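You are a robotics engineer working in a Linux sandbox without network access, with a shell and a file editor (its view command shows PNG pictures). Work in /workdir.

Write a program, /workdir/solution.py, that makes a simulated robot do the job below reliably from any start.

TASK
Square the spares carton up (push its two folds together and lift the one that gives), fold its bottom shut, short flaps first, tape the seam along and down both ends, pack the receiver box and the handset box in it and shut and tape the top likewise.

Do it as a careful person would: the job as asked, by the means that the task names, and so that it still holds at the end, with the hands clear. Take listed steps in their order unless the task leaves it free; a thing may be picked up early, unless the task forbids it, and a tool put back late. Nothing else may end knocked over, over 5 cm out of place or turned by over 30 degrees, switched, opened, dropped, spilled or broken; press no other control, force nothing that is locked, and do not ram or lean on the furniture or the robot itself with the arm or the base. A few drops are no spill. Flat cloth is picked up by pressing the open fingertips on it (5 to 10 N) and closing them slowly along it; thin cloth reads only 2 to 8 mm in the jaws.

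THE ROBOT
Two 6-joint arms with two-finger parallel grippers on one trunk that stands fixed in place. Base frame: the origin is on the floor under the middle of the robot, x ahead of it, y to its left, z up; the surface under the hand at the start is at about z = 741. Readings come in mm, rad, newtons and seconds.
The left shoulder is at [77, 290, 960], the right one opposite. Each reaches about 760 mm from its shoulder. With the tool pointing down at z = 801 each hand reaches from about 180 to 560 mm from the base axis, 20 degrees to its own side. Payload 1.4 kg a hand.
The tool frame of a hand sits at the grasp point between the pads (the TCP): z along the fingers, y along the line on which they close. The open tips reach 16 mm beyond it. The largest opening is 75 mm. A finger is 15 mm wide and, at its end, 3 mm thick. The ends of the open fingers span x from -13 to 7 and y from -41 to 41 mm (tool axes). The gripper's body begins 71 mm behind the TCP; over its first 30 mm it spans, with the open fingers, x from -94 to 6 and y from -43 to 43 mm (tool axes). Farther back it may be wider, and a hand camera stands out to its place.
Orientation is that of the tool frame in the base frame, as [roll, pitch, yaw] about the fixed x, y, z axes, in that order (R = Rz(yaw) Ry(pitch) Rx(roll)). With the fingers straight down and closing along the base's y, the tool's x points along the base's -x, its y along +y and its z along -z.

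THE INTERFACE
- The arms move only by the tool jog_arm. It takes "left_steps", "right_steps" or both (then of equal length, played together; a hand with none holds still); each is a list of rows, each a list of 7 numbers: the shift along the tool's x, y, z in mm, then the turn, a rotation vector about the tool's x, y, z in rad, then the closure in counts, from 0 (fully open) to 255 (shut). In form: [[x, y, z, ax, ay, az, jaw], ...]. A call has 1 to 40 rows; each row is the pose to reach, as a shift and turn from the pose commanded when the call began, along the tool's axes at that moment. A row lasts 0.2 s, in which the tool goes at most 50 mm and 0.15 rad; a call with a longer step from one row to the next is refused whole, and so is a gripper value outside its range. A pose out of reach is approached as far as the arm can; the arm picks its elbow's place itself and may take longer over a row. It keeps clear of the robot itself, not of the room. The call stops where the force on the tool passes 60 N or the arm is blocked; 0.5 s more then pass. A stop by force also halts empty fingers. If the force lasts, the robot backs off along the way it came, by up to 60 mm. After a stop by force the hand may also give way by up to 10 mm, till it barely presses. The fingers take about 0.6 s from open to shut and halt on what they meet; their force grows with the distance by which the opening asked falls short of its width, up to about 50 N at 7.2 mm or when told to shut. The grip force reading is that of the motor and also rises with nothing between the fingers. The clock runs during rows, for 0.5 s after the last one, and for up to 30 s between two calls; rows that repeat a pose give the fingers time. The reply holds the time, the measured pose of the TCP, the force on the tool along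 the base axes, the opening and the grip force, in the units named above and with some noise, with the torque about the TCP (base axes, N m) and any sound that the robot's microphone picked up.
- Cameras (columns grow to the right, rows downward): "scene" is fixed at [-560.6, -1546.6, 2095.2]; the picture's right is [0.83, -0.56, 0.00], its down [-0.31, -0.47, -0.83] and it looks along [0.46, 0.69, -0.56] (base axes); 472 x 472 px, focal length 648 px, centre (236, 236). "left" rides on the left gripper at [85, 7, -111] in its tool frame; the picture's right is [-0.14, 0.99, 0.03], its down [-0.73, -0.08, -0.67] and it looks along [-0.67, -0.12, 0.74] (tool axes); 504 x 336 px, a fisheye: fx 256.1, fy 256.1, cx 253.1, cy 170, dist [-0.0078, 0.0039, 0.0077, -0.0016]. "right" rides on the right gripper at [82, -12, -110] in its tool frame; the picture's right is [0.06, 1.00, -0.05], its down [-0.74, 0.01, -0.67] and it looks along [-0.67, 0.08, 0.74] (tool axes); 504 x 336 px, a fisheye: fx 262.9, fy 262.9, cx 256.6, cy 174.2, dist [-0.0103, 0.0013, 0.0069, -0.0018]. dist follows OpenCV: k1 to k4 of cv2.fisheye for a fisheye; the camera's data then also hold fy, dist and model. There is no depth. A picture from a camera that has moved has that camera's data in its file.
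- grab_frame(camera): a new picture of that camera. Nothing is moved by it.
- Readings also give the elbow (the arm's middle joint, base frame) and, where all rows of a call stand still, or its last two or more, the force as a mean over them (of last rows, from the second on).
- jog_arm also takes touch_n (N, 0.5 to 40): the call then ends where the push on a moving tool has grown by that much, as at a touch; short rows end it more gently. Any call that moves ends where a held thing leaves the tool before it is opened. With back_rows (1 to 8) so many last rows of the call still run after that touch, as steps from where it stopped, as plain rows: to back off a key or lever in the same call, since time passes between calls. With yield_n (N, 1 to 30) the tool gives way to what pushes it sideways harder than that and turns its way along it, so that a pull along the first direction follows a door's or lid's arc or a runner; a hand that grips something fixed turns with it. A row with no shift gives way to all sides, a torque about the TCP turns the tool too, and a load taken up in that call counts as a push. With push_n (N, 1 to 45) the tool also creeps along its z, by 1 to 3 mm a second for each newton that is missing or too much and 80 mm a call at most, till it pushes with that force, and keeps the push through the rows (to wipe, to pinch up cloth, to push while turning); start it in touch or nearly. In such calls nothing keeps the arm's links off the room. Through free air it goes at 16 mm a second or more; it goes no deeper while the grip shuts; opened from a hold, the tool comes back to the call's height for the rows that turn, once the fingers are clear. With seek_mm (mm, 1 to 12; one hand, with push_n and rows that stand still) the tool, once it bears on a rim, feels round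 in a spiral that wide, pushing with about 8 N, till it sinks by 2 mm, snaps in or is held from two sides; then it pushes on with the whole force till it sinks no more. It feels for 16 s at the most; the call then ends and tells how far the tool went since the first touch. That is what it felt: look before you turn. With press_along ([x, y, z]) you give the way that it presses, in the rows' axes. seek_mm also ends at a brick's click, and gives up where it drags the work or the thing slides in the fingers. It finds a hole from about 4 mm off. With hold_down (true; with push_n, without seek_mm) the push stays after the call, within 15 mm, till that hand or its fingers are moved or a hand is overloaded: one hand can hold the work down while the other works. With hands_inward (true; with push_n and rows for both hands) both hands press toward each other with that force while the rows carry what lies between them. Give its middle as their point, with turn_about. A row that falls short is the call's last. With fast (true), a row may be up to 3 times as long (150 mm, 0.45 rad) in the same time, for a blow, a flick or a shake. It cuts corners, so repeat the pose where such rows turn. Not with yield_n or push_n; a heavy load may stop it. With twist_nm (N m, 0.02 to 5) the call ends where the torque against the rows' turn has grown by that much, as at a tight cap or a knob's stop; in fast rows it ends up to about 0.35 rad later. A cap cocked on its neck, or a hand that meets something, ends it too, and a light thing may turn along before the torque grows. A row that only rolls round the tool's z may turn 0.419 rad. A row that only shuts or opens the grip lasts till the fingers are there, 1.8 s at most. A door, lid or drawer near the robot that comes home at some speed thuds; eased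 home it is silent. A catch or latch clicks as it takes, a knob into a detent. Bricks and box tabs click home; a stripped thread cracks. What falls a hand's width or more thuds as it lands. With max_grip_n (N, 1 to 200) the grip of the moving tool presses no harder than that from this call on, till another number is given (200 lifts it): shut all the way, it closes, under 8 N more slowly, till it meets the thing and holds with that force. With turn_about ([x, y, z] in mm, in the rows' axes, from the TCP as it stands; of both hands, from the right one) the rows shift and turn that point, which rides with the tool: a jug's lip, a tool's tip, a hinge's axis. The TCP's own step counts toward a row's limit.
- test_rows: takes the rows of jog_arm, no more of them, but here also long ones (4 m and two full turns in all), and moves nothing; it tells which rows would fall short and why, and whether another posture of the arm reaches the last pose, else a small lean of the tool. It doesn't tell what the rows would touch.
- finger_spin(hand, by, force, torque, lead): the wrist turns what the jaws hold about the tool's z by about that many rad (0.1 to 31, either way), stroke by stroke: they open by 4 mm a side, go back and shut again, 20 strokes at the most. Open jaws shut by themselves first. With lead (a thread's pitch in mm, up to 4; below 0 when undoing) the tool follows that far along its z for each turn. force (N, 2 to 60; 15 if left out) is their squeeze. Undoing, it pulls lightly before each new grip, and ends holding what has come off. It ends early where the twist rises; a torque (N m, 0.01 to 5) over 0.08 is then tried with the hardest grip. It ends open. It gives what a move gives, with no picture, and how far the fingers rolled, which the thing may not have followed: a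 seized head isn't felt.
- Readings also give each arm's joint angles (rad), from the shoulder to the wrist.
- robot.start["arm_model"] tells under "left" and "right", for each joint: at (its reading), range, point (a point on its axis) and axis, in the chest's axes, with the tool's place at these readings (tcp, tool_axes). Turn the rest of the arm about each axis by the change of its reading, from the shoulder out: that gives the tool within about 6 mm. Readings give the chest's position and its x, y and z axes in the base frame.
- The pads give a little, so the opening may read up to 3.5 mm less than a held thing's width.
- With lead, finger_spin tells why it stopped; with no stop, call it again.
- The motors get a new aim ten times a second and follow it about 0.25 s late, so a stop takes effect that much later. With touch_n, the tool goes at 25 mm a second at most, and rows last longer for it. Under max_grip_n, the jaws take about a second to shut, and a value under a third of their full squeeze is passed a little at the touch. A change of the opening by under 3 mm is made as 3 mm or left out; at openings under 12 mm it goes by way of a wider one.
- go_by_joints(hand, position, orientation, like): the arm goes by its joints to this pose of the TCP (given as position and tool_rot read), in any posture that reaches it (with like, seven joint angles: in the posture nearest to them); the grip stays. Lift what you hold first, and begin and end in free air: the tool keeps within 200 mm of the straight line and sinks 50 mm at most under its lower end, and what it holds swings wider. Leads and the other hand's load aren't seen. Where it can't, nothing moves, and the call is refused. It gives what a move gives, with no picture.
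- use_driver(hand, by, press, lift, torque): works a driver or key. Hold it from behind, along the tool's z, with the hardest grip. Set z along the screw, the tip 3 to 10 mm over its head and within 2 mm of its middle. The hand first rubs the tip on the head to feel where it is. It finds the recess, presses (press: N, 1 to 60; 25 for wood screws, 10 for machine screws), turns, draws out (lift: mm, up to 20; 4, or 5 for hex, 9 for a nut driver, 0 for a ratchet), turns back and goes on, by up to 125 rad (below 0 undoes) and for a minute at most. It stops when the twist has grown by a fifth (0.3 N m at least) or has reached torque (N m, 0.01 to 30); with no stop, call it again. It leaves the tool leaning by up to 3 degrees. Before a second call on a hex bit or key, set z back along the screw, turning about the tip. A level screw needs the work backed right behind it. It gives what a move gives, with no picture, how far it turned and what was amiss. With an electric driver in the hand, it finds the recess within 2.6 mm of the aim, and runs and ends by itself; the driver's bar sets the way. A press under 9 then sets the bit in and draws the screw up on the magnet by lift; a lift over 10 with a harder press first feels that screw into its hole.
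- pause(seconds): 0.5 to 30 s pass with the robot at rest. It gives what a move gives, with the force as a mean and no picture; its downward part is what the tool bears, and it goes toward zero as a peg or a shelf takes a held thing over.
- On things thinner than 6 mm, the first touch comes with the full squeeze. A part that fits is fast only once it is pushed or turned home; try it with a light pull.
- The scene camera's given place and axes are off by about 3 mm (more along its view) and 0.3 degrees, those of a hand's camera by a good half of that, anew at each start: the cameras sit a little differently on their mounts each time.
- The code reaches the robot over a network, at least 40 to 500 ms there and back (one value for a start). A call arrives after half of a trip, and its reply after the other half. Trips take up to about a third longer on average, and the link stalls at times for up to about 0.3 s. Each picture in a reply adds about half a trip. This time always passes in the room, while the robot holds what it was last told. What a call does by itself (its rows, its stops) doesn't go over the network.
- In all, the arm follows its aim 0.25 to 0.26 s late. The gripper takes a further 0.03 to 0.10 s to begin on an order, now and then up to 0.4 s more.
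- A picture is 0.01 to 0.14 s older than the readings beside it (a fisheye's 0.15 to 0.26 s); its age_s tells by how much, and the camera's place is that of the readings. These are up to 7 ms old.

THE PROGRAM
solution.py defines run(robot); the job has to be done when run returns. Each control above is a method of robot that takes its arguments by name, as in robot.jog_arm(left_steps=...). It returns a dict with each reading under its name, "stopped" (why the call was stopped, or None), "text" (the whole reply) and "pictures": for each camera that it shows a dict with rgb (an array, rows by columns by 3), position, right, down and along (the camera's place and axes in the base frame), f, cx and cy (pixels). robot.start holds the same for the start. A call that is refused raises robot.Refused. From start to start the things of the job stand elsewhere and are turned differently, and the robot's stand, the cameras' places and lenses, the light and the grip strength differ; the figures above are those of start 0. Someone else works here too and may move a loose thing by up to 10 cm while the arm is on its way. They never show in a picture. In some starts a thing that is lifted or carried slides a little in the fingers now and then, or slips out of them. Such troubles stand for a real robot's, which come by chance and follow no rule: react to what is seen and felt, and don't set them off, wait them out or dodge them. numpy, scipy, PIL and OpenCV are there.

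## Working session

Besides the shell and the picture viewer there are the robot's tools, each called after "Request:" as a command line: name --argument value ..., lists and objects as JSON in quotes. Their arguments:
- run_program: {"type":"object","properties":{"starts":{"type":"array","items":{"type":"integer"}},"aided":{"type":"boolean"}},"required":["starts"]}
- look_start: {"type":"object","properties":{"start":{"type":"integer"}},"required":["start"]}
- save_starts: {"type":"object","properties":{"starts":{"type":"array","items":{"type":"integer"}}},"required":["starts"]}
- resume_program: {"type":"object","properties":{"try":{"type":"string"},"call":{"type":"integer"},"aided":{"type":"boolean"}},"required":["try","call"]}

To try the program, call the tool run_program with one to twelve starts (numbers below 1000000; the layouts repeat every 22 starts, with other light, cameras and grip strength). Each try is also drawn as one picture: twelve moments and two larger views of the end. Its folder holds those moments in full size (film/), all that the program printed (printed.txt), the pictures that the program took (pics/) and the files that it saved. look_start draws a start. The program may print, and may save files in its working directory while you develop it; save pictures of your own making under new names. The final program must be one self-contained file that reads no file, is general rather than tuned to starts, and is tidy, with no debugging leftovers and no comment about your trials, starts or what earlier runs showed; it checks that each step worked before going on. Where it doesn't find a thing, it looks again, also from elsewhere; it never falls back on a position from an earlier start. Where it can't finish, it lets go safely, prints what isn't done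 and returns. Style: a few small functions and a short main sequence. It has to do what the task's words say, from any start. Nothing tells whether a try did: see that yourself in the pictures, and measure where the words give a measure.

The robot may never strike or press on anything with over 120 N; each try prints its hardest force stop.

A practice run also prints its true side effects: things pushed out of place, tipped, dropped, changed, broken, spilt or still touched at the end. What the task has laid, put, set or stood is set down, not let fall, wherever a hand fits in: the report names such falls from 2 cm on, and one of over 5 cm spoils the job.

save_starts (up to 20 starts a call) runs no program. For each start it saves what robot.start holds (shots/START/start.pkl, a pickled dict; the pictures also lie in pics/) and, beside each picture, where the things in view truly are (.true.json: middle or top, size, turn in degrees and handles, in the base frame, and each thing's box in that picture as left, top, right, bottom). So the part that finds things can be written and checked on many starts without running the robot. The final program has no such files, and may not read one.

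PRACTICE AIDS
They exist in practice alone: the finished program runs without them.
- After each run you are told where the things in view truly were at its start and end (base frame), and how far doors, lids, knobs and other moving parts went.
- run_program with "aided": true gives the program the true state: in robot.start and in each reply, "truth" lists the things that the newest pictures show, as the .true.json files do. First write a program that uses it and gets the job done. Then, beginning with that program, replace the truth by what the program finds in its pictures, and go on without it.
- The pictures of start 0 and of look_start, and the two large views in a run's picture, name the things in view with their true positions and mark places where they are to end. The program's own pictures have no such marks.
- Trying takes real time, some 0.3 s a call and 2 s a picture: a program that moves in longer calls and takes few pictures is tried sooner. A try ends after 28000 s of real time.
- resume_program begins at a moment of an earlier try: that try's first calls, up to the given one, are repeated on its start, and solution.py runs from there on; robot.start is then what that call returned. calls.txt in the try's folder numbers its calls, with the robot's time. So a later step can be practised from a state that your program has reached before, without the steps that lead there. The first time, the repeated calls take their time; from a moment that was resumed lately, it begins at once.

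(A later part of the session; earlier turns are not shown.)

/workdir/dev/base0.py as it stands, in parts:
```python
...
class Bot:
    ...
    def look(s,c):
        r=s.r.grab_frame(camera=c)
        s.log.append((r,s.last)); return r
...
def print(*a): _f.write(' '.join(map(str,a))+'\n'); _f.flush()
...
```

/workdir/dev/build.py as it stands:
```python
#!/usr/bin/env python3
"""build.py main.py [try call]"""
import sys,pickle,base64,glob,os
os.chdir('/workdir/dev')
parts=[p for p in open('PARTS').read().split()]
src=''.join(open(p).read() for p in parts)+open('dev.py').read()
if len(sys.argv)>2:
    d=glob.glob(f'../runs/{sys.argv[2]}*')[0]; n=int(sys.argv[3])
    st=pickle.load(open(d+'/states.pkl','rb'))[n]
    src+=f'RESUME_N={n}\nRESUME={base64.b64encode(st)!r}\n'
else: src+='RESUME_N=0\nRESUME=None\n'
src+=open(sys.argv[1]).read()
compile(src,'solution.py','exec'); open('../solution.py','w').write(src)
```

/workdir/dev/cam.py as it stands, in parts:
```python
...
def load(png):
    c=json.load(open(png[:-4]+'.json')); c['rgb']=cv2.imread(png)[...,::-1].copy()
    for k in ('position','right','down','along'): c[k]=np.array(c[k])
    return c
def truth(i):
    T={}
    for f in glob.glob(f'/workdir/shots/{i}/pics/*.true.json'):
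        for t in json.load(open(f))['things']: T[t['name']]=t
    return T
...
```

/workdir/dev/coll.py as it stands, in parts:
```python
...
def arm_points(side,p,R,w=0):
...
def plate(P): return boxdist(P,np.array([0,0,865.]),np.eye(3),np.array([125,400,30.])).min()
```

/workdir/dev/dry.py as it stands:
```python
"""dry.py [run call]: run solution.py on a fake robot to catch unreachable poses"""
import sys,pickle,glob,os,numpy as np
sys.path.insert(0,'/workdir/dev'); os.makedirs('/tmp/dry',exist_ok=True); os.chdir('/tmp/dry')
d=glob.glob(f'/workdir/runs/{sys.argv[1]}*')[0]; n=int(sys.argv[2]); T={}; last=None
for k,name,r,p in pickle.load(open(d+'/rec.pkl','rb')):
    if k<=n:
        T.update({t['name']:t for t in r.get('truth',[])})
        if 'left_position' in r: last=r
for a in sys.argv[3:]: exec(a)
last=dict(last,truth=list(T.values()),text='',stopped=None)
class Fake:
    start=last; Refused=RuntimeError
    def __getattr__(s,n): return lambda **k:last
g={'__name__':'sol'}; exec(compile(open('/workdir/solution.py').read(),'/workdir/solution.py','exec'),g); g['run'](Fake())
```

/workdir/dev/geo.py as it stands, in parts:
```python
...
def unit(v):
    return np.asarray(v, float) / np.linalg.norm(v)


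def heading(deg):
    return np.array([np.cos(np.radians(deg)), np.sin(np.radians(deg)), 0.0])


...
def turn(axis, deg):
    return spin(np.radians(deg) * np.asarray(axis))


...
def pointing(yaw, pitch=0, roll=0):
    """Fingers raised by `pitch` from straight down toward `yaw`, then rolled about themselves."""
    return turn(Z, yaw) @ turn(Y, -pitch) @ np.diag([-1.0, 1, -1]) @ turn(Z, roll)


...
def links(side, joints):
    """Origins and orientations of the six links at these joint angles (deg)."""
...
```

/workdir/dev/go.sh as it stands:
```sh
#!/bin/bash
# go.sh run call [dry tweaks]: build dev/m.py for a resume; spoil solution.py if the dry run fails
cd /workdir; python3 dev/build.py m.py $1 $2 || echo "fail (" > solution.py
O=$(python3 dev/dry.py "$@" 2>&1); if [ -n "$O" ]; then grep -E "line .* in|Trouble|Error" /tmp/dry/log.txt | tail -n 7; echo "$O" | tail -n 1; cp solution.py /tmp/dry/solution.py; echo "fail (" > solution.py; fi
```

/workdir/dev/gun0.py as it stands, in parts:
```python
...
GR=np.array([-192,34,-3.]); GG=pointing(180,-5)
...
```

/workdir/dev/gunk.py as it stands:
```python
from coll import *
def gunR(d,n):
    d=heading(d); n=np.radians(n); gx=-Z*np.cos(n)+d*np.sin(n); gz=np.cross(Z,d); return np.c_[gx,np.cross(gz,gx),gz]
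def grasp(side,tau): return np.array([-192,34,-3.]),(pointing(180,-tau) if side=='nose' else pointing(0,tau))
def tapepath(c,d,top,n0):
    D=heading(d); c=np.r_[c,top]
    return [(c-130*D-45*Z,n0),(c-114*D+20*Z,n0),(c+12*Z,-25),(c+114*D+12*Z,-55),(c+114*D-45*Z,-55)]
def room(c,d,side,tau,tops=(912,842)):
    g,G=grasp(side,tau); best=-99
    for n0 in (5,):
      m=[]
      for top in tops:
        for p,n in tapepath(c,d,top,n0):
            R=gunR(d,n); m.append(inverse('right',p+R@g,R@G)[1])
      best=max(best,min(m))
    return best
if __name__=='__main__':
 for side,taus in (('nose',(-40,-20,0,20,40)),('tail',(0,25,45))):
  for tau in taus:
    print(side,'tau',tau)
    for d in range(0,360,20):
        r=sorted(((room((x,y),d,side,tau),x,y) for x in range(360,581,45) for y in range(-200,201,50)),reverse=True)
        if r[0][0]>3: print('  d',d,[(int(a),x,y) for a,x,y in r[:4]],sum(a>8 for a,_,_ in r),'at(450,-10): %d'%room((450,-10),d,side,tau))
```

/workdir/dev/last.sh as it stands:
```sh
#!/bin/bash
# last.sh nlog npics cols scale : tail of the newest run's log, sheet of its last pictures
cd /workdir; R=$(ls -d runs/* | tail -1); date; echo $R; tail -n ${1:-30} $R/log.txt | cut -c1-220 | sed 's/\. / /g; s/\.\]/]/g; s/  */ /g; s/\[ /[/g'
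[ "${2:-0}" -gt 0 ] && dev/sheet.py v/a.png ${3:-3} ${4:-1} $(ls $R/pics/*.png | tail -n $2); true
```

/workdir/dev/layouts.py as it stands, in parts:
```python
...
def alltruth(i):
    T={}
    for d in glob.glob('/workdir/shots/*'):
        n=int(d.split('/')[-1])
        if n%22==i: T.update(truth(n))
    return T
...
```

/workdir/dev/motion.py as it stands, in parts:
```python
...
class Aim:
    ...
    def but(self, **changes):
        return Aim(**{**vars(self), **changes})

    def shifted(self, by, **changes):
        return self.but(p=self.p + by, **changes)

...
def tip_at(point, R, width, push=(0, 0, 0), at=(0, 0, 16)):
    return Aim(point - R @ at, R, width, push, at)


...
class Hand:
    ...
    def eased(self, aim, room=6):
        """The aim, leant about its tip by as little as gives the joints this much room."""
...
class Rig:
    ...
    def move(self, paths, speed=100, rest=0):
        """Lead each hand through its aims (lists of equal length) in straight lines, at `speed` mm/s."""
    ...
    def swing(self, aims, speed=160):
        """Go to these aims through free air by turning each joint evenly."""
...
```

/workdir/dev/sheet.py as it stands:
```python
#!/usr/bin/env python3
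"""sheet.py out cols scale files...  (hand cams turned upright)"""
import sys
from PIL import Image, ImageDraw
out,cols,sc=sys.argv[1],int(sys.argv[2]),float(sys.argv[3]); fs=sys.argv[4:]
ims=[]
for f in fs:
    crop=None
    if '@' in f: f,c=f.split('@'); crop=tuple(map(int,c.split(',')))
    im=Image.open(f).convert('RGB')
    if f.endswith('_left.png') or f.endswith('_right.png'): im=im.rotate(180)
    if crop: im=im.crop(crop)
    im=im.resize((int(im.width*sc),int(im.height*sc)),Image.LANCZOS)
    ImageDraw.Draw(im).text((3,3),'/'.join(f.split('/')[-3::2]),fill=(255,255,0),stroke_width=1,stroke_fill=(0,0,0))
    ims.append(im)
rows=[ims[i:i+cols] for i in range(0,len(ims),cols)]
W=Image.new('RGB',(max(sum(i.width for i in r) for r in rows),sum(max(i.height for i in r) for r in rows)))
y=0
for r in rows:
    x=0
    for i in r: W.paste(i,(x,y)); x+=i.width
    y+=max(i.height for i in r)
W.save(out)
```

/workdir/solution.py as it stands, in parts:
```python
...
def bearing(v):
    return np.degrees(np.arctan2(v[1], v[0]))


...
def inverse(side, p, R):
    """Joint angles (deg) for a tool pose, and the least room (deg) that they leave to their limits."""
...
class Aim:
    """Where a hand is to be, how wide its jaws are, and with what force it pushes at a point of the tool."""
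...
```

Request:
resume_program --try "046_start18" --call 150 --aided true

```text
start 18: the program ran to its end; ended at 363 s after 27 calls; force stops 0; side effects: sp handset on the floor; sp carton back bottom is still touched; sp carton front bottom is still touched; sp gun is still touched; sp handset was dropped, not set down; picture: runs/051_start18/film.png
truly, at the start (base frame, mm): spares carton middle [400.0, -87.0, 737.0], turned -86.0 degrees; receiver box middle [541.0, 118.0, 754.0], turned 78.0 degrees; spares carton inside top [355.0, -90.0, 808.0], turned -86.0 degrees; handset box middle [370.0, 162.0, 751.0], turned 178.0 degrees; spares carton back wall middle [408.0, -227.0, 745.0], turned to 178.0 degrees (shut 90.0, open 0.0); spares carton back bottom flap middle [322.0, -232.0, 745.0], turned to 0.0 degrees (shut 90.0, open 0.0); spares carton front bottom flap middle [314.0, -93.0, 737.0], turned to 0.0 degrees (shut 90.0, open 0.0); spares carton left wall middle [398.0, -57.0, 743.0], turned to 2.0 degrees (shut 90.0, open 0.0); spares carton left bottom flap middle [316.0, -62.0, 743.0], turned to 0.0 degrees (shut 90.0, open 0.0); spares carton back top flap middle [494.0, -222.0, 745.0], turned to 0.0 degrees (shut 90.0, open 0.0); spares carton front top flap middle [486.0, -82.0, 737.0], turned to 0.0 degrees (shut 90.0, open 0.0); spares carton left top flap middle [480.0, -52.0, 743.0], turned to 0.0 degrees (shut 90.0, open 0.0); carton leaflet middle [798.0, -151.0, 868.0], turned -107.0 degrees
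truly, at the end (base frame, mm): spares carton middle [364.0, -36.0, 856.0], turned -78.0 degrees; receiver box middle [420.0, 471.0, 754.0], turned 1.0 degrees; spares carton inside top [434.0, -21.0, 901.0], turned -78.0 degrees; spares carton left bottom flap middle [420.0, 44.0, 900.0], turned to 94.7 degrees (shut 90.0, open 0.0); blue tape gun middle [505.0, -319.0, 1120.0], turned 127.0 degrees; spares carton left wall middle [413.0, 79.0, 856.0], turned to 90.3 degrees (shut 90.0, open 0.0); spares carton back bottom flap middle [469.0, -13.0, 907.0], turned to 90.6 degrees (shut 90.0, open 0.0); spares carton front bottom flap middle [399.0, -29.0, 907.0], turned to 90.7 degrees (shut 90.0, open 0.0); spares carton back wall middle [504.0, -5.0, 856.0], turned to 89.7 degrees (shut 90.0, open 0.0); spares carton right bottom flap middle [448.0, -86.0, 900.0], turned to 95.7 degrees (shut 90.0, open 0.0); spares carton left top flap middle [413.0, 78.0, 774.0], turned to 1.3 degrees (shut 90.0, open 0.0); spares carton back top flap middle [503.0, -6.0, 770.0], turned to 2.5 degrees (shut 90.0, open 0.0); spares carton right wall middle [456.0, -120.0, 856.0], turned to 90.3 degrees (shut 90.0, open 0.0); spares carton front top flap middle [363.0, -36.0, 770.0], turned to -1.5 degrees (shut 90.0, open 0.0); spares carton right top flap middle [455.0, -120.0, 774.0], turned to -0.0 degrees (shut 90.0, open 0.0); carton leaflet middle [798.0, -151.0, 868.0], turned -107.0 degrees
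truly, parts that move: spares carton back wall turns from 90 (shut) to 0 (open) degrees: 178 at the start, 89.6 to 178 on the way, 89.7 at the end; spares carton back bottom flap turns from 90 (shut) to 0 (open) degrees: 0 at the start, 0 to 90.6 on the way, 90.6 at the end; spares carton front bottom flap turns from 90 (shut) to 0 (open) degrees: 0 at the start, 0 to 90.7 on the way, 90.7 at the end; spares carton left wall turns from 90 (shut) to 0 (open) degrees: 2 at the start, 2 to 90.4 on the way, 90.3 at the end; spares carton left bottom flap turns from 90 (shut) to 0 (open) degrees: 0 at the start, 0 to 94.7 on the way, 94.7 at the end; spares carton back top flap turns from 90 (shut) to 0 (open) degrees: 0 at the start, 0 to 2.9 on the way, 2.5 at the end; spares carton front top flap turns from 90 (shut) to 0 (open) degrees: 0 at the start, -1.8 to 1.2 on the way, -1.5 at the end; spares carton left top flap turns from 90 (shut) to 0 (open) degrees: 0 at the start, 0 to 1.3 on the way, 1.3 at the end
```

```bash
cd /workdir && dev/last.sh 70 4 4 0.8
```

```text
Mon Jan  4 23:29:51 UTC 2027
runs/051_start18
#151 grab scene
 bB=91 fB=91 lB=94 lW=90 rB=96 rW=90 spa[362, -36, 856]y-78t90
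#152 jog_ 325.9 R [457 -143 849] e [-0.4 0.6 -1.3] [0 0 -0] w22 f [-1.1 -0.6 1.3]
 roller uvz [120.7 -0.9 -58.2]
#153 jog_ 327.4 R [455 -131 849] e [3.7 -4.2 -1 ] [-0 -0 -1] w22 f [-2.4 0.2 2.2]
 roller uvz [116.5 2.7 -58.3]
#154 jog_ 328.4 R [455 -131 853] e [1.5 -4.6 -4.4] [-0 0 -1] w22 f [-3.2 0.3 3.2]
 roller uvz [115.8 -0.7 -58 ]
#155 jog_ 329.5 R [455 -131 857] e [-0.7 -4.5 -4.9] [-0 1 -1] w22 f [-2.3 1.3 2.3]
 roller uvz [115.6 -1.6 -55 ]
#156 jog_ 330.6 R [455 -131 861] e [-1.6 -4.8 -5.7] [-0 1 -1] w22 f [-2.3 1.8 2.2]
 roller uvz [115.1 -4 -51.7]
#157 jog_ 331.6 R [455 -131 865] e [-2.7 -4.3 -6 ] [-0 1 -1] w22 f [-1.7 2.5 1.8]
 roller uvz [115.1 -4.2 -47.7]
#158 jog_ 332.9 R [455 -131 869] e [-2.9 -3.3 -7 ] [-0 1 -1] w22 f [-2.7 3.1 2.6] TEXT heard: rip
 roller uvz [116.4 -4.6 -45.4]
#159 jog_ 334.1 R [455 -131 873] e [-4 -2.5 -6.4] [-0 1 -1] w22 f [-2.2 4.4 1.9] TEXT heard: rip
 roller uvz [116.5 -4.9 -40.4]
#160 jog_ 335.6 R [455 -131 899] e [-4 -2.3 -5.6] [-0 1 -1] w22 f [-1.5 4.8 1.3] TEXT heard: rip
 bB=91 fB=91 lB=94 lW=90 rB=96 rW=90 spa[361, -36, 856]y-78t90
 roller uvz [115.4 -4.5 -14.4]
#161 jog_ 336.8 R [455 -131 909] e [-0.1 8.2 5.2] [2 0 -1] w22 f [-1.7 3.7 1 ] TEXT heard: rip
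 roller uvz [105.1 2.1 7 ]
#162 jog_ 338.3 R [455 -129 914] e [-24 42.1 4.2] [6 3 5] w22 f [-0.1 -0.1 -1.3]
 bB=91 fB=91 lB=94 lW=90 rB=96 rW=90 spa[362, -36, 856]y-78t90
 roller uvz [64.4 -15 11.1]
#163 jog_ 339.5 R [454 -126 917] e [-20.6 32.5 -0.4] [5 3 3] w22 f [-0.3 -1.2 -2.7]
 roller uvz [68.9 -12.2 11.8]
#164 jog_ 341.0 R [453 -121 919] e [-9.6 10.5 -2.8] [2 2 1] w22 f [0.6 -1.3 -4.6] TEXT heard: rip
 bB=91 fB=91 lB=95 lW=90 rB=96 rW=90 spa[362, -36, 856]y-78t90
 roller uvz [85.5 -5.9 11.8]
#165 jog_ 343.1 R [442 -70 919] e [-0.2 -1.3 -2.5] [-0 1 -1] w22 f [-0.8 -0.4 -3.8] TEXT heard: rip
 roller uvz [52.3 1.3 11.1]
#166 jog_ 345.3 R [442 -70 919] e [-0.6 -3.9 -1.6] [-1 -0 -0] w22 f [1 1.4 -6.1]
 roller uvz [51 0.5 11.6]
#167 jog_ 347.2 R [442 -70 919] e [0.8 -0.9 -1.9] [-0 -0 -0] w22 f [-0.6 -0.5 -4.6] TEXT heard: rip
 roller uvz [46.7 2.4 12.3]
#168 jog_ 348.6 R [442 -70 919] e [0.3 -1.4 -2 ] [-0 0 -0] w22 f [0.1 0.1 -5 ]
 roller uvz [46.9 1.1 12.5]
#169 jog_ 350.1 R [442 -70 919] e [0 -1.6 -1.6] [-1 -0 0] w22 f [0.5 1.2 -5.3] TEXT heard: snap
 roller uvz [48.2 3.1 11.5]
#170 jog_ 351.6 R [442 -70 919] e [0.1 -1.5 0.8] [-1 -1 0] w22 f [1.5 3 -6.2]
 bB=91 fB=91 lB=95 lW=90 rB=96 rW=90 spa[363, -36, 856]y-78t90
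 roller uvz [49 3.7 14.4]
#171 jog_ 353.1 R [442 -70 919] e [0.2 -2 3.4] [-0 -2 0] w22 f [2.3 4.7 -7.1]
 bB=91 fB=91 lB=95 lW=90 rB=96 rW=90 spa[364, -36, 856]y-78t90
 roller uvz [51.4 4.4 15.6]
#172 grab left
 bB=91 bT=3 fB=91 lB=95 lW=90 rB=96 rW=90 spa[364, -36, 856]y-78t90
#173 grab scene
#174 jog_ 357.2 R [440 -60 959] e [0.9 -1.6 -3.9] [-0 1 -0] w22 f [-0.5 -0.6 0.5]
 bB=91 bT=2 fB=91 lB=95 lW=90 rB=96 rW=90 spa[364, -36, 856]y-78t90
 roller uvz [41.6 1.1 45.2]
#175 grab left
#176 jog_ 362.9 R [481 -256 989] e [-1.5 -0.4 -4.4] [-0 0 0] w22 f [-0.6 -0.3 0.7]
 roller uvz [231.7 -1.5 80.6]
#177 grab scene
```

View /workdir/v/a.png

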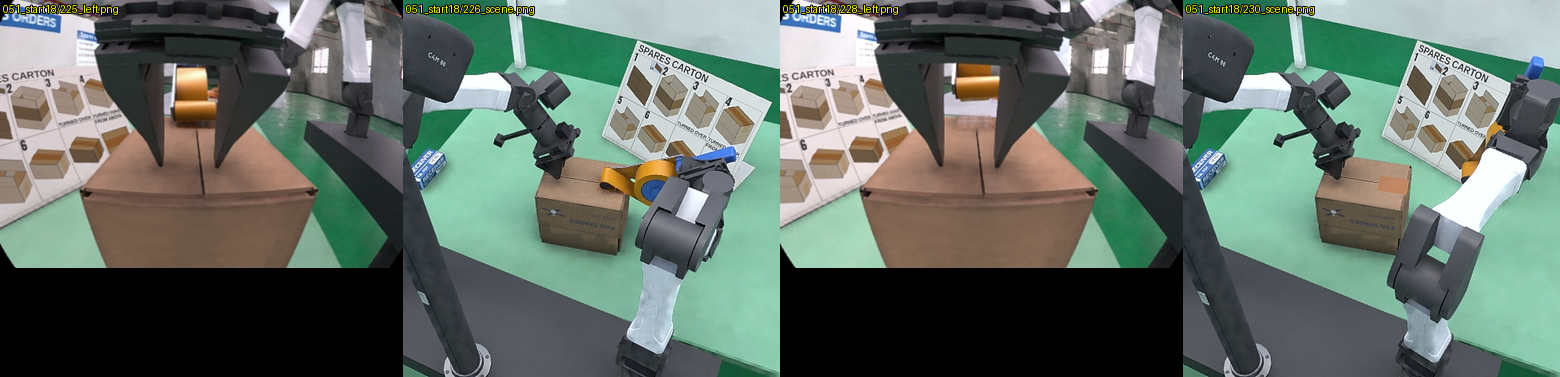

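```bash
cd /workdir
cat > dev/m.py <<'E'
def pivot(rig,c,a,gap,f,roll,w=0):
    L,Rh=rig.left,rig.right; u=heading(a)
    return {L:tip_at(c-(104+gap)*u,pointing(a+8,74,-roll),w,f*u),Rh:tip_at(c+(104+gap)*u,pointing(a+172,74,roll),w,-f*u)}
def main(rig):
    L,Rh=rig.left,rig.right; look=lambda c='scene':rig.robot.grab_frame(camera=c)
    Rh.offset=0*Z
    t=dict(centre=[500,-620,764],yaw=61); M=turn(Z,t['yaw']); roller=np.array(t['centre'])+M@[142,-51,0]
    g=Rh.eased(tip_at(roller,M@GG,0,at=GG.T@-GR).but(at=(0,0,0)),2)
    rig.swing({Rh:Rh.eased(g.shifted(100*Z))}); rig.move({Rh:g}); Rh.weight=0; rig.move({Rh:g.but(width=60)},rest=3); rig.move({Rh:Rh.eased(Rh.aim.shifted(100*Z))})
    c=np.array([430,-19,735.]); a=-77; v=heading(a+90)
    rig.move({L:L.aim.shifted(150*Y)})
    P=c-52*v+118*Z
    rig.swing(pivot(rig,P,a,50,0,-45)); look()
    rig.move(pivot(rig,P,a,0,0,-45),50); rig.move(pivot(rig,P,a,0,6,-45),50)
    for k in (.25,.5,.75,1):
        rig.move(pivot(rig,P+k*52*v+min(1,2*k)*75*Z,a-13*k,0,6,-45+90*k),60)
        if k in(.5,1): look()
    a=-90; v=X
    P=c+(72+52)*Z
    rig.move(pivot(rig,P,a,0,6,45),50);rig.move(pivot(rig,P,a,0,0,45),50);rig.move(pivot(rig,P,a,30,0,45),50); look()
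E
dev/go.sh 049 192
```

```text
  File "/workdir/solution.py", line 351, in run
  File "/workdir/solution.py", line 370, in main
  File "/workdir/solution.py", line 227, in swing
  File "/workdir/solution.py", line 210, in move
  File "/workdir/solution.py", line 174, in command
    raise Trouble(f"the {self.side} hand cannot reach {aim.p.round()} {joints.round()}")
sol.Trouble: the right hand cannot reach [ 435. -269.  827.] [ -15.   46.    1.   73.   59. -134.]
sol.Trouble: the right hand cannot reach [ 435. -269.  827.] [ -15.   46.    1.   73.   59. -134.]
```

Request:
resume_program --try "049_start18" --call 192 --aided true

```text
start 18: the program crashed; ended at 379 s after 0 calls; force stops 0; side effects: sp handset on the floor; sp gun is still touched; sp handset was dropped, not set down; picture: runs/052_start18/film.png
truly, at the start (base frame, mm): spares carton middle [400.0, -87.0, 737.0], turned -86.0 degrees; receiver box middle [541.0, 118.0, 754.0], turned 78.0 degrees; spares carton inside top [355.0, -90.0, 808.0], turned -86.0 degrees; handset box middle [370.0, 162.0, 751.0], turned 178.0 degrees; spares carton back wall middle [408.0, -227.0, 745.0], turned to 178.0 degrees (shut 90.0, open 0.0); spares carton back bottom flap middle [322.0, -232.0, 745.0], turned to 0.0 degrees (shut 90.0, open 0.0); spares carton front bottom flap middle [314.0, -93.0, 737.0], turned to 0.0 degrees (shut 90.0, open 0.0); spares carton left wall middle [398.0, -57.0, 743.0], turned to 2.0 degrees (shut 90.0, open 0.0); spares carton left bottom flap middle [316.0, -62.0, 743.0], turned to 0.0 degrees (shut 90.0, open 0.0); spares carton back top flap middle [494.0, -222.0, 745.0], turned to 0.0 degrees (shut 90.0, open 0.0); spares carton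 front top flap middle [486.0, -82.0, 737.0], turned to 0.0 degrees (shut 90.0, open 0.0); spares carton left top flap middle [480.0, -52.0, 743.0], turned to 0.0 degrees (shut 90.0, open 0.0); carton leaflet middle [798.0, -151.0, 868.0], turned -107.0 degrees
truly, at the end (base frame, mm): spares carton middle [360.0, -35.0, 856.0], turned -77.0 degrees; receiver box middle [420.0, 471.0, 754.0], turned 1.0 degrees; spares carton inside top [430.0, -19.0, 901.0], turned -77.0 degrees; blue tape gun middle [502.0, -302.0, 1116.0], turned 115.0 degrees; spares carton left bottom flap middle [415.0, 46.0, 901.0], turned to 93.6 degrees (shut 90.0, open 0.0); spares carton back bottom flap middle [465.0, -10.0, 907.0], turned to 90.6 degrees (shut 90.0, open 0.0); spares carton front bottom flap middle [395.0, -27.0, 907.0], turned to 90.6 degrees (shut 90.0, open 0.0); spares carton left wall middle [407.0, 80.0, 856.0], turned to 90.3 degrees (shut 90.0, open 0.0); spares carton back wall middle [500.0, -2.0, 856.0], turned to 89.7 degrees (shut 90.0, open 0.0); spares carton right bottom flap middle [444.0, -84.0, 900.0], turned to 95.7 degrees (shut 90.0, open 0.0); spares carton left top flap middle [407.0, 80.0, 774.0], turned to 1.3 degrees (shut 90.0, open 0.0); spares carton right wall middle [453.0, -118.0, 856.0], turned to 90.3 degrees (shut 90.0, open 0.0); spares carton front top flap middle [360.0, -35.0, 770.0], turned to 0.0 degrees (shut 90.0, open 0.0); spares carton right top flap middle [453.0, -118.0, 774.0], turned to -0.0 degrees (shut 90.0, open 0.0)
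truly, parts that move: spares carton back wall turns from 90 (shut) to 0 (open) degrees: 178 at the start, 89.7 to 178 on the way, 89.7 at the end; spares carton back bottom flap turns from 90 (shut) to 0 (open) degrees: 0 at the start, 0 to 90.6 on the way, 90.6 at the end; spares carton front bottom flap turns from 90 (shut) to 0 (open) degrees: 0 at the start, 0 to 90.6 on the way, 90.6 at the end; spares carton left wall turns from 90 (shut) to 0 (open) degrees: 2 at the start, 2 to 90.3 on the way, 90.3 at the end; spares carton left bottom flap turns from 90 (shut) to 0 (open) degrees: 0 at the start, 0 to 93.6 on the way, 93.6 at the end; spares carton back top flap turns from 90 (shut) to 0 (open) degrees: 0 at the start, 0 to 0 on the way, 0 at the end; spares carton front top flap turns from 90 (shut) to 0 (open) degrees: 0 at the start, 0 to 0 on the way, 0 at the end; spares carton left top flap turns from 90 (shut) to 0 (open) degrees: 0 at the start, 0 to 1.3 on the way, 1.3 at the end
Traceback (most recent call last):
  File "solution.py", line 1
    fail (
         ^
SyntaxError: '(' was never closed
```

```bash
cd /workdir && dev/last.sh 70 4 4 0.8
```

```text
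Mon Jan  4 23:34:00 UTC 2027
runs/052_start18tail: cannot open 'runs/052_start18/log.txt' for reading: No such file or directory
```

View /workdir/v/a.png

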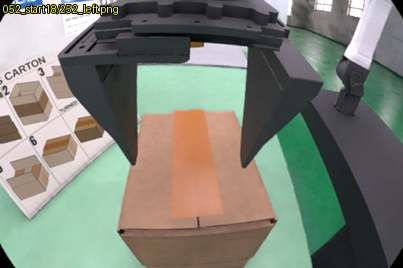

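```bash
cd /workdir && sed -i 's/74,-roll)/74,-roll-90)/; s/74,roll)/74,roll+90)/' dev/m.py && dev/go.sh 049 192; head -c 20 solution.py
```

```text
import numpy as np
f
```

Request:
resume_program --try "049_start18" --call 192 --aided true

```text
start 18: the program ran to its end; ended at 415 s after 19 calls; force stops 0; side effects: sp handset on the floor; sp handset was dropped, not set down; picture: runs/053_start18/film.png
truly, at the start (base frame, mm): spares carton middle [400.0, -87.0, 737.0], turned -86.0 degrees; receiver box middle [541.0, 118.0, 754.0], turned 78.0 degrees; spares carton inside top [355.0, -90.0, 808.0], turned -86.0 degrees; handset box middle [370.0, 162.0, 751.0], turned 178.0 degrees; spares carton back wall middle [408.0, -227.0, 745.0], turned to 178.0 degrees (shut 90.0, open 0.0); spares carton back bottom flap middle [322.0, -232.0, 745.0], turned to 0.0 degrees (shut 90.0, open 0.0); spares carton front bottom flap middle [314.0, -93.0, 737.0], turned to 0.0 degrees (shut 90.0, open 0.0); spares carton left wall middle [398.0, -57.0, 743.0], turned to 2.0 degrees (shut 90.0, open 0.0); spares carton left bottom flap middle [316.0, -62.0, 743.0], turned to 0.0 degrees (shut 90.0, open 0.0); spares carton back top flap middle [494.0, -222.0, 745.0], turned to 0.0 degrees (shut 90.0, open 0.0); spares carton front top flap middle [486.0, -82.0, 737.0], turned to 0.0 degrees (shut 90.0, open 0.0); spares carton left top flap middle [480.0, -52.0, 743.0], turned to 0.0 degrees (shut 90.0, open 0.0); carton leaflet middle [798.0, -151.0, 868.0], turned -107.0 degrees
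truly, at the end (base frame, mm): spares carton middle [435.0, -21.0, 880.0], turned -88.0 degrees; receiver box middle [420.0, 471.0, 754.0], turned 1.0 degrees; spares carton left wall middle [432.0, 82.0, 808.0], turned to 90.3 degrees (shut 90.0, open 0.0); spares carton right wall middle [439.0, -122.0, 808.0], turned to 90.3 degrees (shut 90.0, open 0.0); spares carton right top flap middle [356.0, -125.0, 809.0], turned to -0.0 degrees (shut 90.0, open 0.0); spares carton left top flap middle [350.0, 78.0, 808.0], turned to 1.3 degrees (shut 90.0, open 0.0); spares carton left bottom flap middle [478.0, 47.0, 808.0], turned to 92.8 degrees (shut 90.0, open 0.0); spares carton front bottom flap middle [486.0, -19.0, 845.0], turned to 90.6 degrees (shut 90.0, open 0.0); spares carton front top flap middle [349.0, -23.0, 880.0], turned to 0.0 degrees (shut 90.0, open 0.0); spares carton back bottom flap middle [486.0, -18.0, 772.0], turned to 90.5 degrees (shut 90.0, open 0.0); spares carton back wall middle [435.0, -20.0, 737.0], turned to 89.7 degrees (shut 90.0, open 0.0); spares carton back top flap middle [349.0, -23.0, 737.0], turned to 0.6 degrees (shut 90.0, open 0.0); carton leaflet middle [798.0, -151.0, 868.0], turned -107.0 degrees
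truly, parts that move: spares carton back wall turns from 90 (shut) to 0 (open) degrees: 178 at the start, 89.7 to 178 on the way, 89.7 at the end; spares carton back bottom flap turns from 90 (shut) to 0 (open) degrees: 0 at the start, 0 to 90.6 on the way, 90.5 at the end; spares carton front bottom flap turns from 90 (shut) to 0 (open) degrees: 0 at the start, 0 to 90.6 on the way, 90.6 at the end; spares carton left wall turns from 90 (shut) to 0 (open) degrees: 2 at the start, 2 to 90.3 on the way, 90.3 at the end; spares carton left bottom flap turns from 90 (shut) to 0 (open) degrees: 0 at the start, 0 to 93.6 on the way, 92.8 at the end; spares carton back top flap turns from 90 (shut) to 0 (open) degrees: 0 at the start, 0 to 0.6 on the way, 0.6 at the end; spares carton front top flap turns from 90 (shut) to 0 (open) degrees: 0 at the start, 0 to 0 on the way, 0 at the end; spares carton left top flap turns from 90 (shut) to 0 (open) degrees: 0 at the start, 0 to 1.3 on the way, 1.3 at the end
```

```bash
cd /workdir && dev/last.sh 70 4 4 0.8
```

```text
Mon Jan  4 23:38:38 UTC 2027
runs/053_start18
#193 jog_ 383.2 R [491 -672 861] e [-1.1 -1.6 1 ] [-0 -0 -0] w22 f [-0.1 0.5 -0.1]
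 bB=91 fB=91 lB=94 lW=90 rB=96 rW=90 spa[360, -35, 856]y-77t90
#194 jog_ 385.0 R [491 -672 761] e [4.2 -4.7 15.6] [-1 -1 -0] w22 f [1 0.2 -3.3]
#195 jog_ 386.5 R [491 -672 761] e [2.2 -5.2 4.7] [-1 -1 -1] w60 f [0.6 0.2 -1 ]
#196 jog_ 388.6 R [491 -672 861] e [-1.1 -0 0.3] [0 0 -1] w60 f [0.7 -0.2 -0.2]
#197 jog_ 390.9 L [420 207 974] e [-0.7 0.9 -1.9] [0 0 0] w75 f [-0.3 -0 0.8]
#198 jog_ 397.0 L [345 119 853] e [-1.5 0.8 -1.3] [-0 0 0] w0 f [0 -0.8 -0.4] R [414 -181 853] e [-2.1 1.1 -1.9] [-0 1 -0] w0 f [-0.1 -1 0.8]
#199 grab scene
#200 jog_ 398.9 L [356 71 853] e [0.4 0.4 -0 ] [-0 0 0] w0 f [0.2 -0.4 -0.2] R [403 -132 853] e [-1.2 0.2 -1.9] [-0 0 0] w0 f [-0.2 -0.6 0.6]
#201 jog_ 400.0 L [356 71 853] e [1.7 -1.6 1.4] [-0 -0 0] w0 f [0.5 -3.8 0.1] R [403 -132 853] e [-2.1 3.2 -1 ] [0 0 -0] w0 f [-2.2 3.5 1.1]
 bB=91 fB=91 lB=94 lW=90 rB=96 rW=90 spa[361, -36, 857]y-77t90
#202 jog_ 402.4 L [374 75 890] e [-0.5 -1.2 1.5] [-0 -0 -0] w0 f [0.8 -5 -0.5] R [410 -130 890] e [-4.7 3.5 -2.9] [1 1 1] w0 f [-0.6 3.2 0.8]
 bB=91 fB=91 lB=94 lW=90 rB=96 rW=90 spa[374, -31, 900]y-80t111
#203 jog_ 404.9 L [393 78 928] e [-1.6 -1.2 1.5] [-0 -0 -0] w0 f [0.3 -4.9 -0.5] R [416 -128 928] e [-2.2 2.2 -3.7] [0 0 0] w0 f [-0.4 4.3 0.5]
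 bB=91 fB=91 lB=93 lW=90 rB=94 rW=90 spa[407, -26, 943]y-82t176
#204 grab scene
#205 jog_ 407.7 L [411 82 928] e [-1 -0.6 -1.2] [0 1 0] w0 f [-0.5 -4.8 -0.3] R [423 -126 928] e [-1.4 1.6 -3.6] [-0 -0 0] w0 f [-0.5 4.8 0.4]
 bB=91 fB=91 lB=93 lW=90 rB=94 rW=90 spa[425, -23, 941]y-85t161
#206 jog_ 410.2 L [430 85 928] e [-0.7 -0.9 -1.6] [0 0 0] w0 f [-0 -5.4 0.5] R [430 -123 928] e [-1.4 0.9 -3.2] [-0 0 0] w0 f [-0.9 4.9 -0 ]
 bB=90 fB=91 lB=93 lW=90 rB=94 rW=90 spa[439, -20, 942]y-88t163
#207 grab scene
#208 jog_ 412.6 L [430 85 859] e [-2.5 -0.7 1.8] [-1 0 -0] w0 f [-0.4 -5.4 -0.9] R [430 -123 859] e [-0.1 0.9 1.1] [-0 -0 -0] w0 f [-0.8 5 -0.1]
 bB=90 fB=91 lB=93 lW=90 rB=94 rW=90 spa[435, -20, 880]y-88t180
#209 jog_ 413.6 L [430 85 859] e [-0.1 1 1.9] [-1 0 -0] w0 f [-0.1 -0.6 -0.8] R [430 -123 859] e [0 -0.6 0.4] [0 -0 -0] w0 f [-1.5 -0.5 -0.5]
 bB=90 fB=91 lB=93 lW=90 rB=94 rW=90 spa[436, -21, 880]y-88t180
#210 jog_ 414.9 L [430 115 859] e [0.5 1 -0.2] [-0 -0 0] w0 f [0.5 -0.8 0.1] R [430 -153 859] e [-0.7 -0.5 -0.2] [-0 0 0] w0 f [2.4 1.5 0.2]
 bB=90 fB=91 lB=93 lW=90 rB=94 rW=90 spa[435, -21, 880]y-88t180
#211 grab scene
 bB=90 fB=91 lB=93 lW=90 rW=90 spa[435, -21, 880]y-88t180
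```

View /workdir/v/a.png

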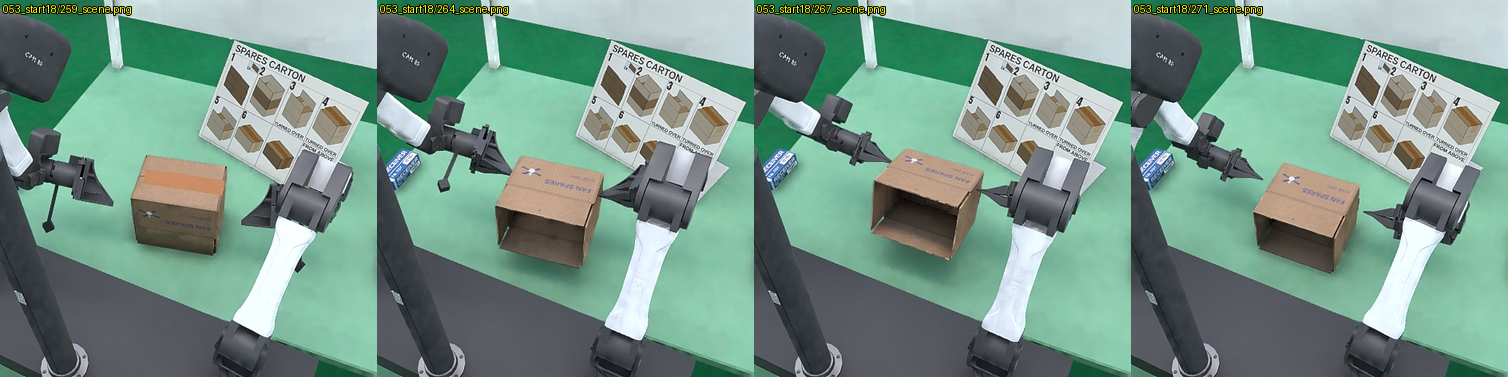

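```bash
cd /workdir
cp dev/m.py dev/m_tumble.py
cat > dev/tapek.py <<'E'
from coll import *
from gunk import gunR
from scipy.spatial import cKDTree
def tube(a,b,r,n=8):
    e=unit(b-a); p=unit(np.cross(e,[.1,.2,1])); q=np.cross(e,p)
    return np.array([c+r*(np.cos(t)*p+np.sin(t)*q) for c in np.linspace(a,b,n) for t in np.arange(8)*np.pi/4])
def arm(side,p,R,w):
    P,q,room=arm_points(side,p,R,w); L=links(side,q)
    return np.vstack([P,tube(L[1][0],L[2][0],38),tube(L[2][0],L[2][0]+L[2][1]@[60,0,60],42,3)]),room
GUN=np.array([[x,34+y,z] for x in range(-295,-160,20) for y in(-11,11) for z in(-17,17)]+[[-106+54*np.cos(t),59.5+54*np.sin(t),z] for t in np.arange(16)*np.pi/8 for z in(-29,0,29)]+[[x,y,z] for x,y in((10,0),(0,-11),(-12,26),(-40,0),(-80,0),(-120,0),(-160,20)) for z in(-29,29)])
POLE=tube(np.array([0,0,900.]),np.array([0,0,1500.]),20,30)
def dist(A,B): return cKDTree(A).query(B)[0].min()
def score(c,d,tau,hu=-10,lean=28,pitch=25,v=False):
    D=heading(d); G=pointing(180,-tau); g=np.array([-192,34,-3.]); V=heading(d-90); o=[]
    for top in (915,835):
        C=np.r_[c,top]; R=turn(D,lean)@pointing(d+180,pitch); H,hr=arm('left',C-hu*D+50*V-R@[0,0,16],R,0)
        R=pointing(d+180,33); H1,hr1=arm('left',C+60*D-R@[0,0,16],R,36)
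        for i,(p,n) in enumerate([(C-135*D-45*Z,8),(C-114*D+22*Z,8),(C-20*D+12*Z,8),(C-20*D+12*Z,8),(C+40*D+12*Z,-25),(C+100*D+20*Z,-55),(C+125*D,-55),(C+114*D-45*Z,-55),(C+120*D-45*Z,-35)]):
            R=gunR(d,n); A,r=arm('right',p+R@g,R@G,22); A=np.vstack([A,p+GUN@R.T])
            o.append([r,min(hr,hr1),dist(A,H1 if i<3 else H),dist(A,POLE),plate(A)])
    if v: print(np.array(o))
    return np.min(o,0)
if __name__=='__main__':
    res=[]
    for tau in (10,20,30):
      for d in (130,140,150,160):
        for x in (430,470,510):
          for y in (-150,-100,-50,0,50):
            s=score((x,y),d,tau); res.append((min(s[0]*2,s[1]*2,*s[2:]),tau,d,x,y,s))
    res.sort(key=lambda r:-r[0])
    for r in res[:25]: print(*r[1:])
E
cd dev; time python3 tapek.py
```

```text
10 150 470 -50 [13.8 39.7 19.7 57.5 37.3]
10 150 470 0 [19.6 39.6 19.7 53.8 37.3]
10 140 430 -100 [16.1 34.3 19.7 25.7 21.4]
20 140 430 -100 [30.4 34.3 19.7 22.8 20.5]
10 140 430 -150 [10.8 14.6 19.7 50.5 21.4]
20 140 430 -150 [20.7 14.6 19.7 25.7 20.5]
10 140 430 -50 [22.  36.1 18.6 27.7 21.4]
20 140 430 -50 [35.7 36.1 18.6 20.5 20.5]
10 150 470 -100 [ 8.5 31.5 19.7 81.8 37.3]
20 150 430 -100 [17.6 46.  19.7 21.  14.3]
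10 150 510 -50 [ 6.8 18.3 19.7 96.4 35.3]
20 150 430 -150 [ 6.7 36.7 19.7 46.2 14.3]
10 140 470 -50 [21.8 23.  11.1 60.4 44.9]
20 140 470 -50 [35.4 23.  11.1 51.6 44.5]
10 150 470 50 [25.9 37.7  9.9 47.4 37.3]
10 150 430 -100 [ 8.6 46.  19.7 45.9  9.7]
10 150 430 -50 [13.9 47.  19.7 23.   9.7]
10 150 430 0 [19.6 46.1 19.7 19.8  9.7]
20 150 430 0 [31.3 46.1 19.7  9.3 14.3]
30 140 430 -150 [13.1 14.6 19.7 17.7  7.5]
30 140 430 -100 [23.8 34.3 19.7 19.8  7.5]
30 140 430 -50 [27.6 36.1 18.6 18.5  7.5]
10 150 430 50 [25.8 43.6  6.6 17.4  9.7]
20 150 430 50 [27.  43.6  6.6 11.6 14.3]
10 140 470 0 [28.2 26.5  6.3 53.7 44.4]
real	0m6.996s
user	0m6.458s
sys	0m0.142s
```

```bash
cd /workdir && cat dev/layouts.py && cd dev && python3 -c "
from layouts import alltruth
for i in range(22):
    T=alltruth(i); print(i,[(k[:8],T[k]['centre'],T[k]['yaw'],T[k].get('size') if i==0 else '') for k in T if 'leaflet' in k or 'gun' in k], [k for k in T if not any(w in k for w in ('carton','gun','box'))])
" | tail -22 | sed 's/\.0//g'
```

```text
from cam import *
from geo import *
import sys
def rect(c,yaw,a0,a1,b):
    u,v=heading(yaw)[:2],heading(yaw+90)[:2]; c=np.array(c[:2])
    return np.array([c+a0*u-b*v,c+a1*u-b*v,c+a1*u+b*v,c+a0*u+b*v])
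def alltruth(i):
    T={}
    for d in glob.glob('/workdir/shots/*'):
        n=int(d.split('/')[-1])
        if n%22==i: T.update(truth(n))
    return T
if __name__=='__main__':
  ims=[]; s=0.2
  for i in range(22):
    T=alltruth(i); im=np.full((200,290,3),255,np.uint8)
    px=lambda P:np.round(np.c_[(550-P[:,1])*s,(980-P[:,0])*s]).astype(np.int32)
    for y in range(-800,501,100): cv2.line(im,*px(np.array([[0,y],[1000,y]])).tolist(),(170,170,170) if y==0 else (232,232,232))
    for x in range(0,1000,100): cv2.line(im,*px(np.array([[x,-900],[x,550]])).tolist(),(170,170,170) if x==500 else (232,232,232))
    o=[i]
    for n,col in(('spares carton',(190,130,70)),('receiver box',(0,0,200)),('handset box',(0,160,160)),('blue tape gun',(255,100,0)),('carton leaflet',(90,90,90))):
        if n not in T: continue
        t=T[n]; a,b=t['size'][0]/2,t['size'][1]/2
        P=rect(t['centre'],t['yaw'],-100,240,120) if n=='spares carton' else rect(t['centre'],t['yaw'],-a,a,b)
        cv2.polylines(im,[px(P)],True,col); cv2.circle(im,px((P[1:2]+P[2:3])/2)[0].tolist(),2,col,-1)
        o+=[n[:3],[int(x) for x in t['centre'][:2]],int(t['yaw'])]
    print(*o)
    cv2.putText(im,str(i),(3,15),0,.5,(0,0,0)); im[:,-1]=0; im[-1]=0; ims.append(im)
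  ims+=[ims[0]*0]*3
  save('../v/layouts.png',np.vstack([np.hstack(ims[i:i+5]) for i in range(0,25,5)]))
0 [('blue tap', [470, -513, 770], 56, [307, 125, 58])] []
1 [] []
2 [('blue tap', [491, -517, 764], 31, '')] []
3 [] []
4 [('blue tap', [540, -496, 765], 19, '')] []
5 [] []
6 [] []
7 [] []
8 [] []
9 [('blue tap', [591, -473, 771], -16, '')] []
10 [] []
11 [] []
12 [] []
13 [('blue tap', [443, -619, 773], 30, '')] []
14 [('blue tap', [472, -540, 761], 44, '')] []
15 [] []
16 [('blue tap', [580, -513, 775], 46, '')] []
17 [] []
18 [('carton l', [798, -151, 868], -107, '')] []
19 [('blue tap', [503, -358, 770], 2, '')] []
20 [] []
21 [] []
```

View /workdir/v/layouts.png

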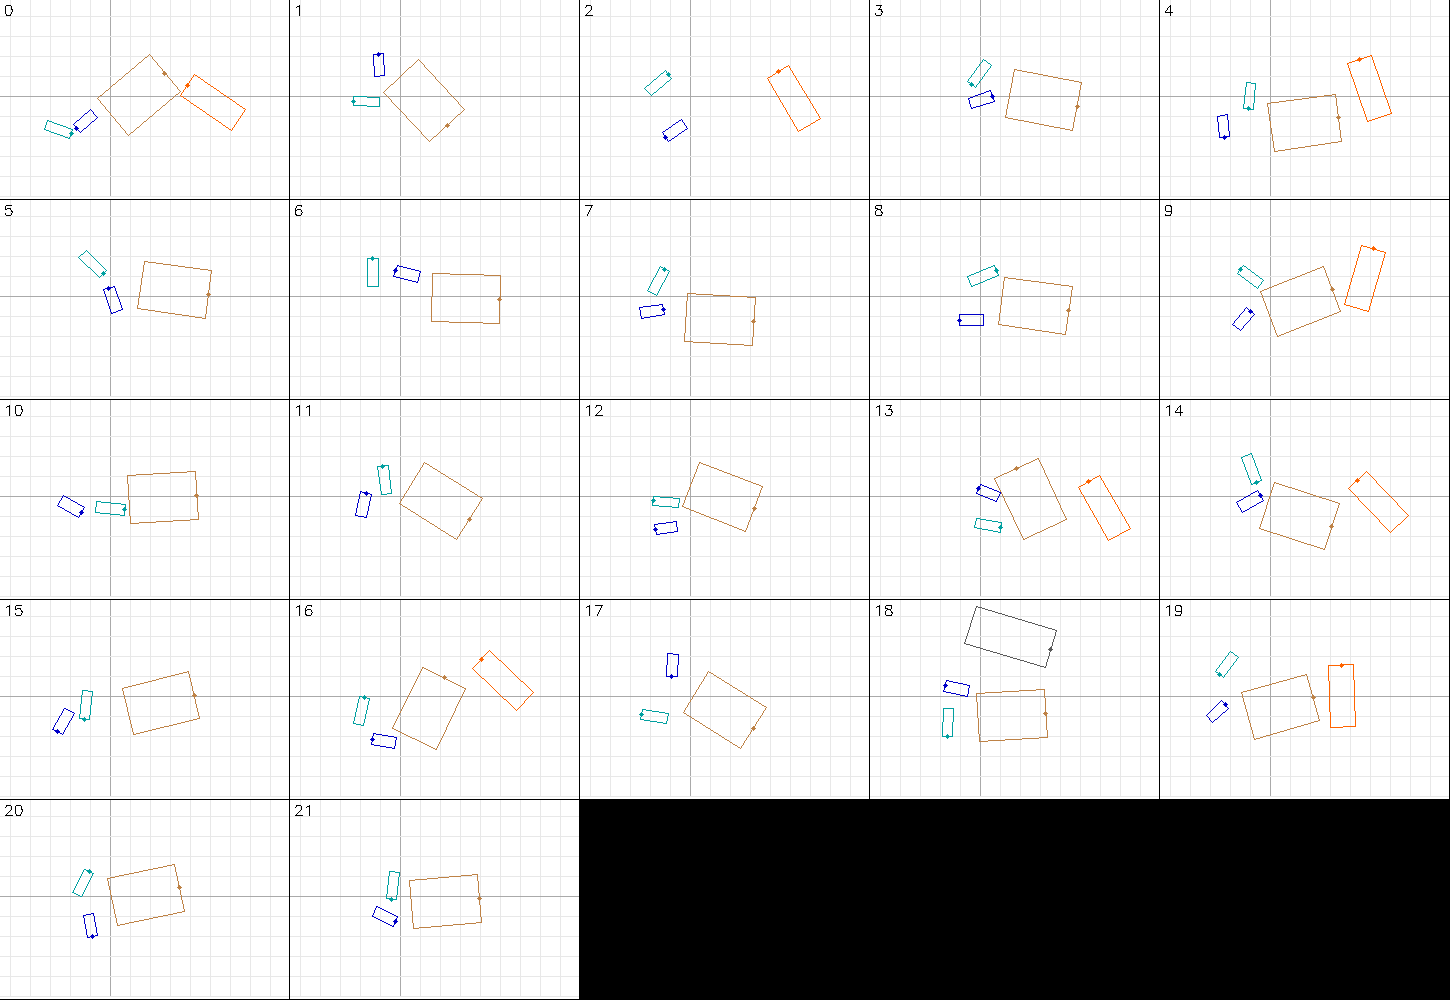

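```bash
cd /workdir
cat > dev/genposes.py <<'E'
from tapek import *
rng=np.random.default_rng(1); P=[]
while len(P)<18:
    p=rng.uniform([280,180,880],[500,450,1050]); a=[bearing([700,-100,0]-p)+rng.uniform(-45,35),rng.uniform(-5,65),rng.uniform(-85,85)]
    R=pointing(*a); A,room=arm('left',p,R,0)
    look=R@[-.45,0,.89]
    if room>10 and A[:,1].min()>70 and A[:,2].min()>850 and plate(A)>40 and look@unit([650,-100,780]-p)>.8: P.append((p.round().tolist(),np.round(a).tolist(),inverse('left',p,R)[0]))
O=[]; q=np.array([0,10,0,70,0,0])
while P:
    i=np.argmin([np.abs(x[2]-q).max() for x in P]); x=P.pop(i); q=x[2]; O.append(x[0]+x[1])
print('POSES=',O)
E
cd dev; python3 genposes.py > m.py; cat >> m.py <<'E'
def main(rig):
    L,Rh=rig.left,rig.right; look=lambda c='scene':rig.robot.grab_frame(camera=c)
    rig.swing({L:Aim([300,330,960],pointing(0,10),0),Rh:Aim([300,-330,960],pointing(0,10),0)}); look(); look('left'); look('right')
    for x,y,z,a,p,r in POSES:
        rig.swing({L:Aim([x,y,z],pointing(a,p,r),0),Rh:Aim([x,-y,z],pointing(-a,p,-r),0)}); rig.robot.pause(seconds=.5); look('left'); look('right')
E
cd ..; cat > dev/dry.py <<'E'
"""dry.py [run call]: run solution.py on a fake robot to catch unreachable poses"""
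import sys,pickle,glob,os,numpy as np
sys.path.insert(0,'/workdir/dev'); os.makedirs('/tmp/dry',exist_ok=True); os.chdir('/tmp/dry')
T={}; last=None
if len(sys.argv)<3:
    from cam import start,truth
    last=start(18); T=truth(18)
else:
  d=glob.glob(f'/workdir/runs/{sys.argv[1]}*')[0]; n=int(sys.argv[2])
  for k,name,r,p in pickle.load(open(d+'/rec.pkl','rb')):
    if k<=n:
        T.update({t['name']:t for t in r.get('truth',[])})
        if 'left_position' in r: last=r
for a in sys.argv[3:]: exec(a)
last=dict(last,truth=list(T.values()),text='',stopped=None)
class Fake:
    start=last; Refused=RuntimeError
    def __getattr__(s,n): return lambda **k:last
g={'__name__':'sol'}; exec(compile(open('/workdir/solution.py').read(),'/workdir/solution.py','exec'),g); g['run'](Fake())
E
dev/go.sh; head -c 20 solution.py
```

```text
import numpy as np
f
```

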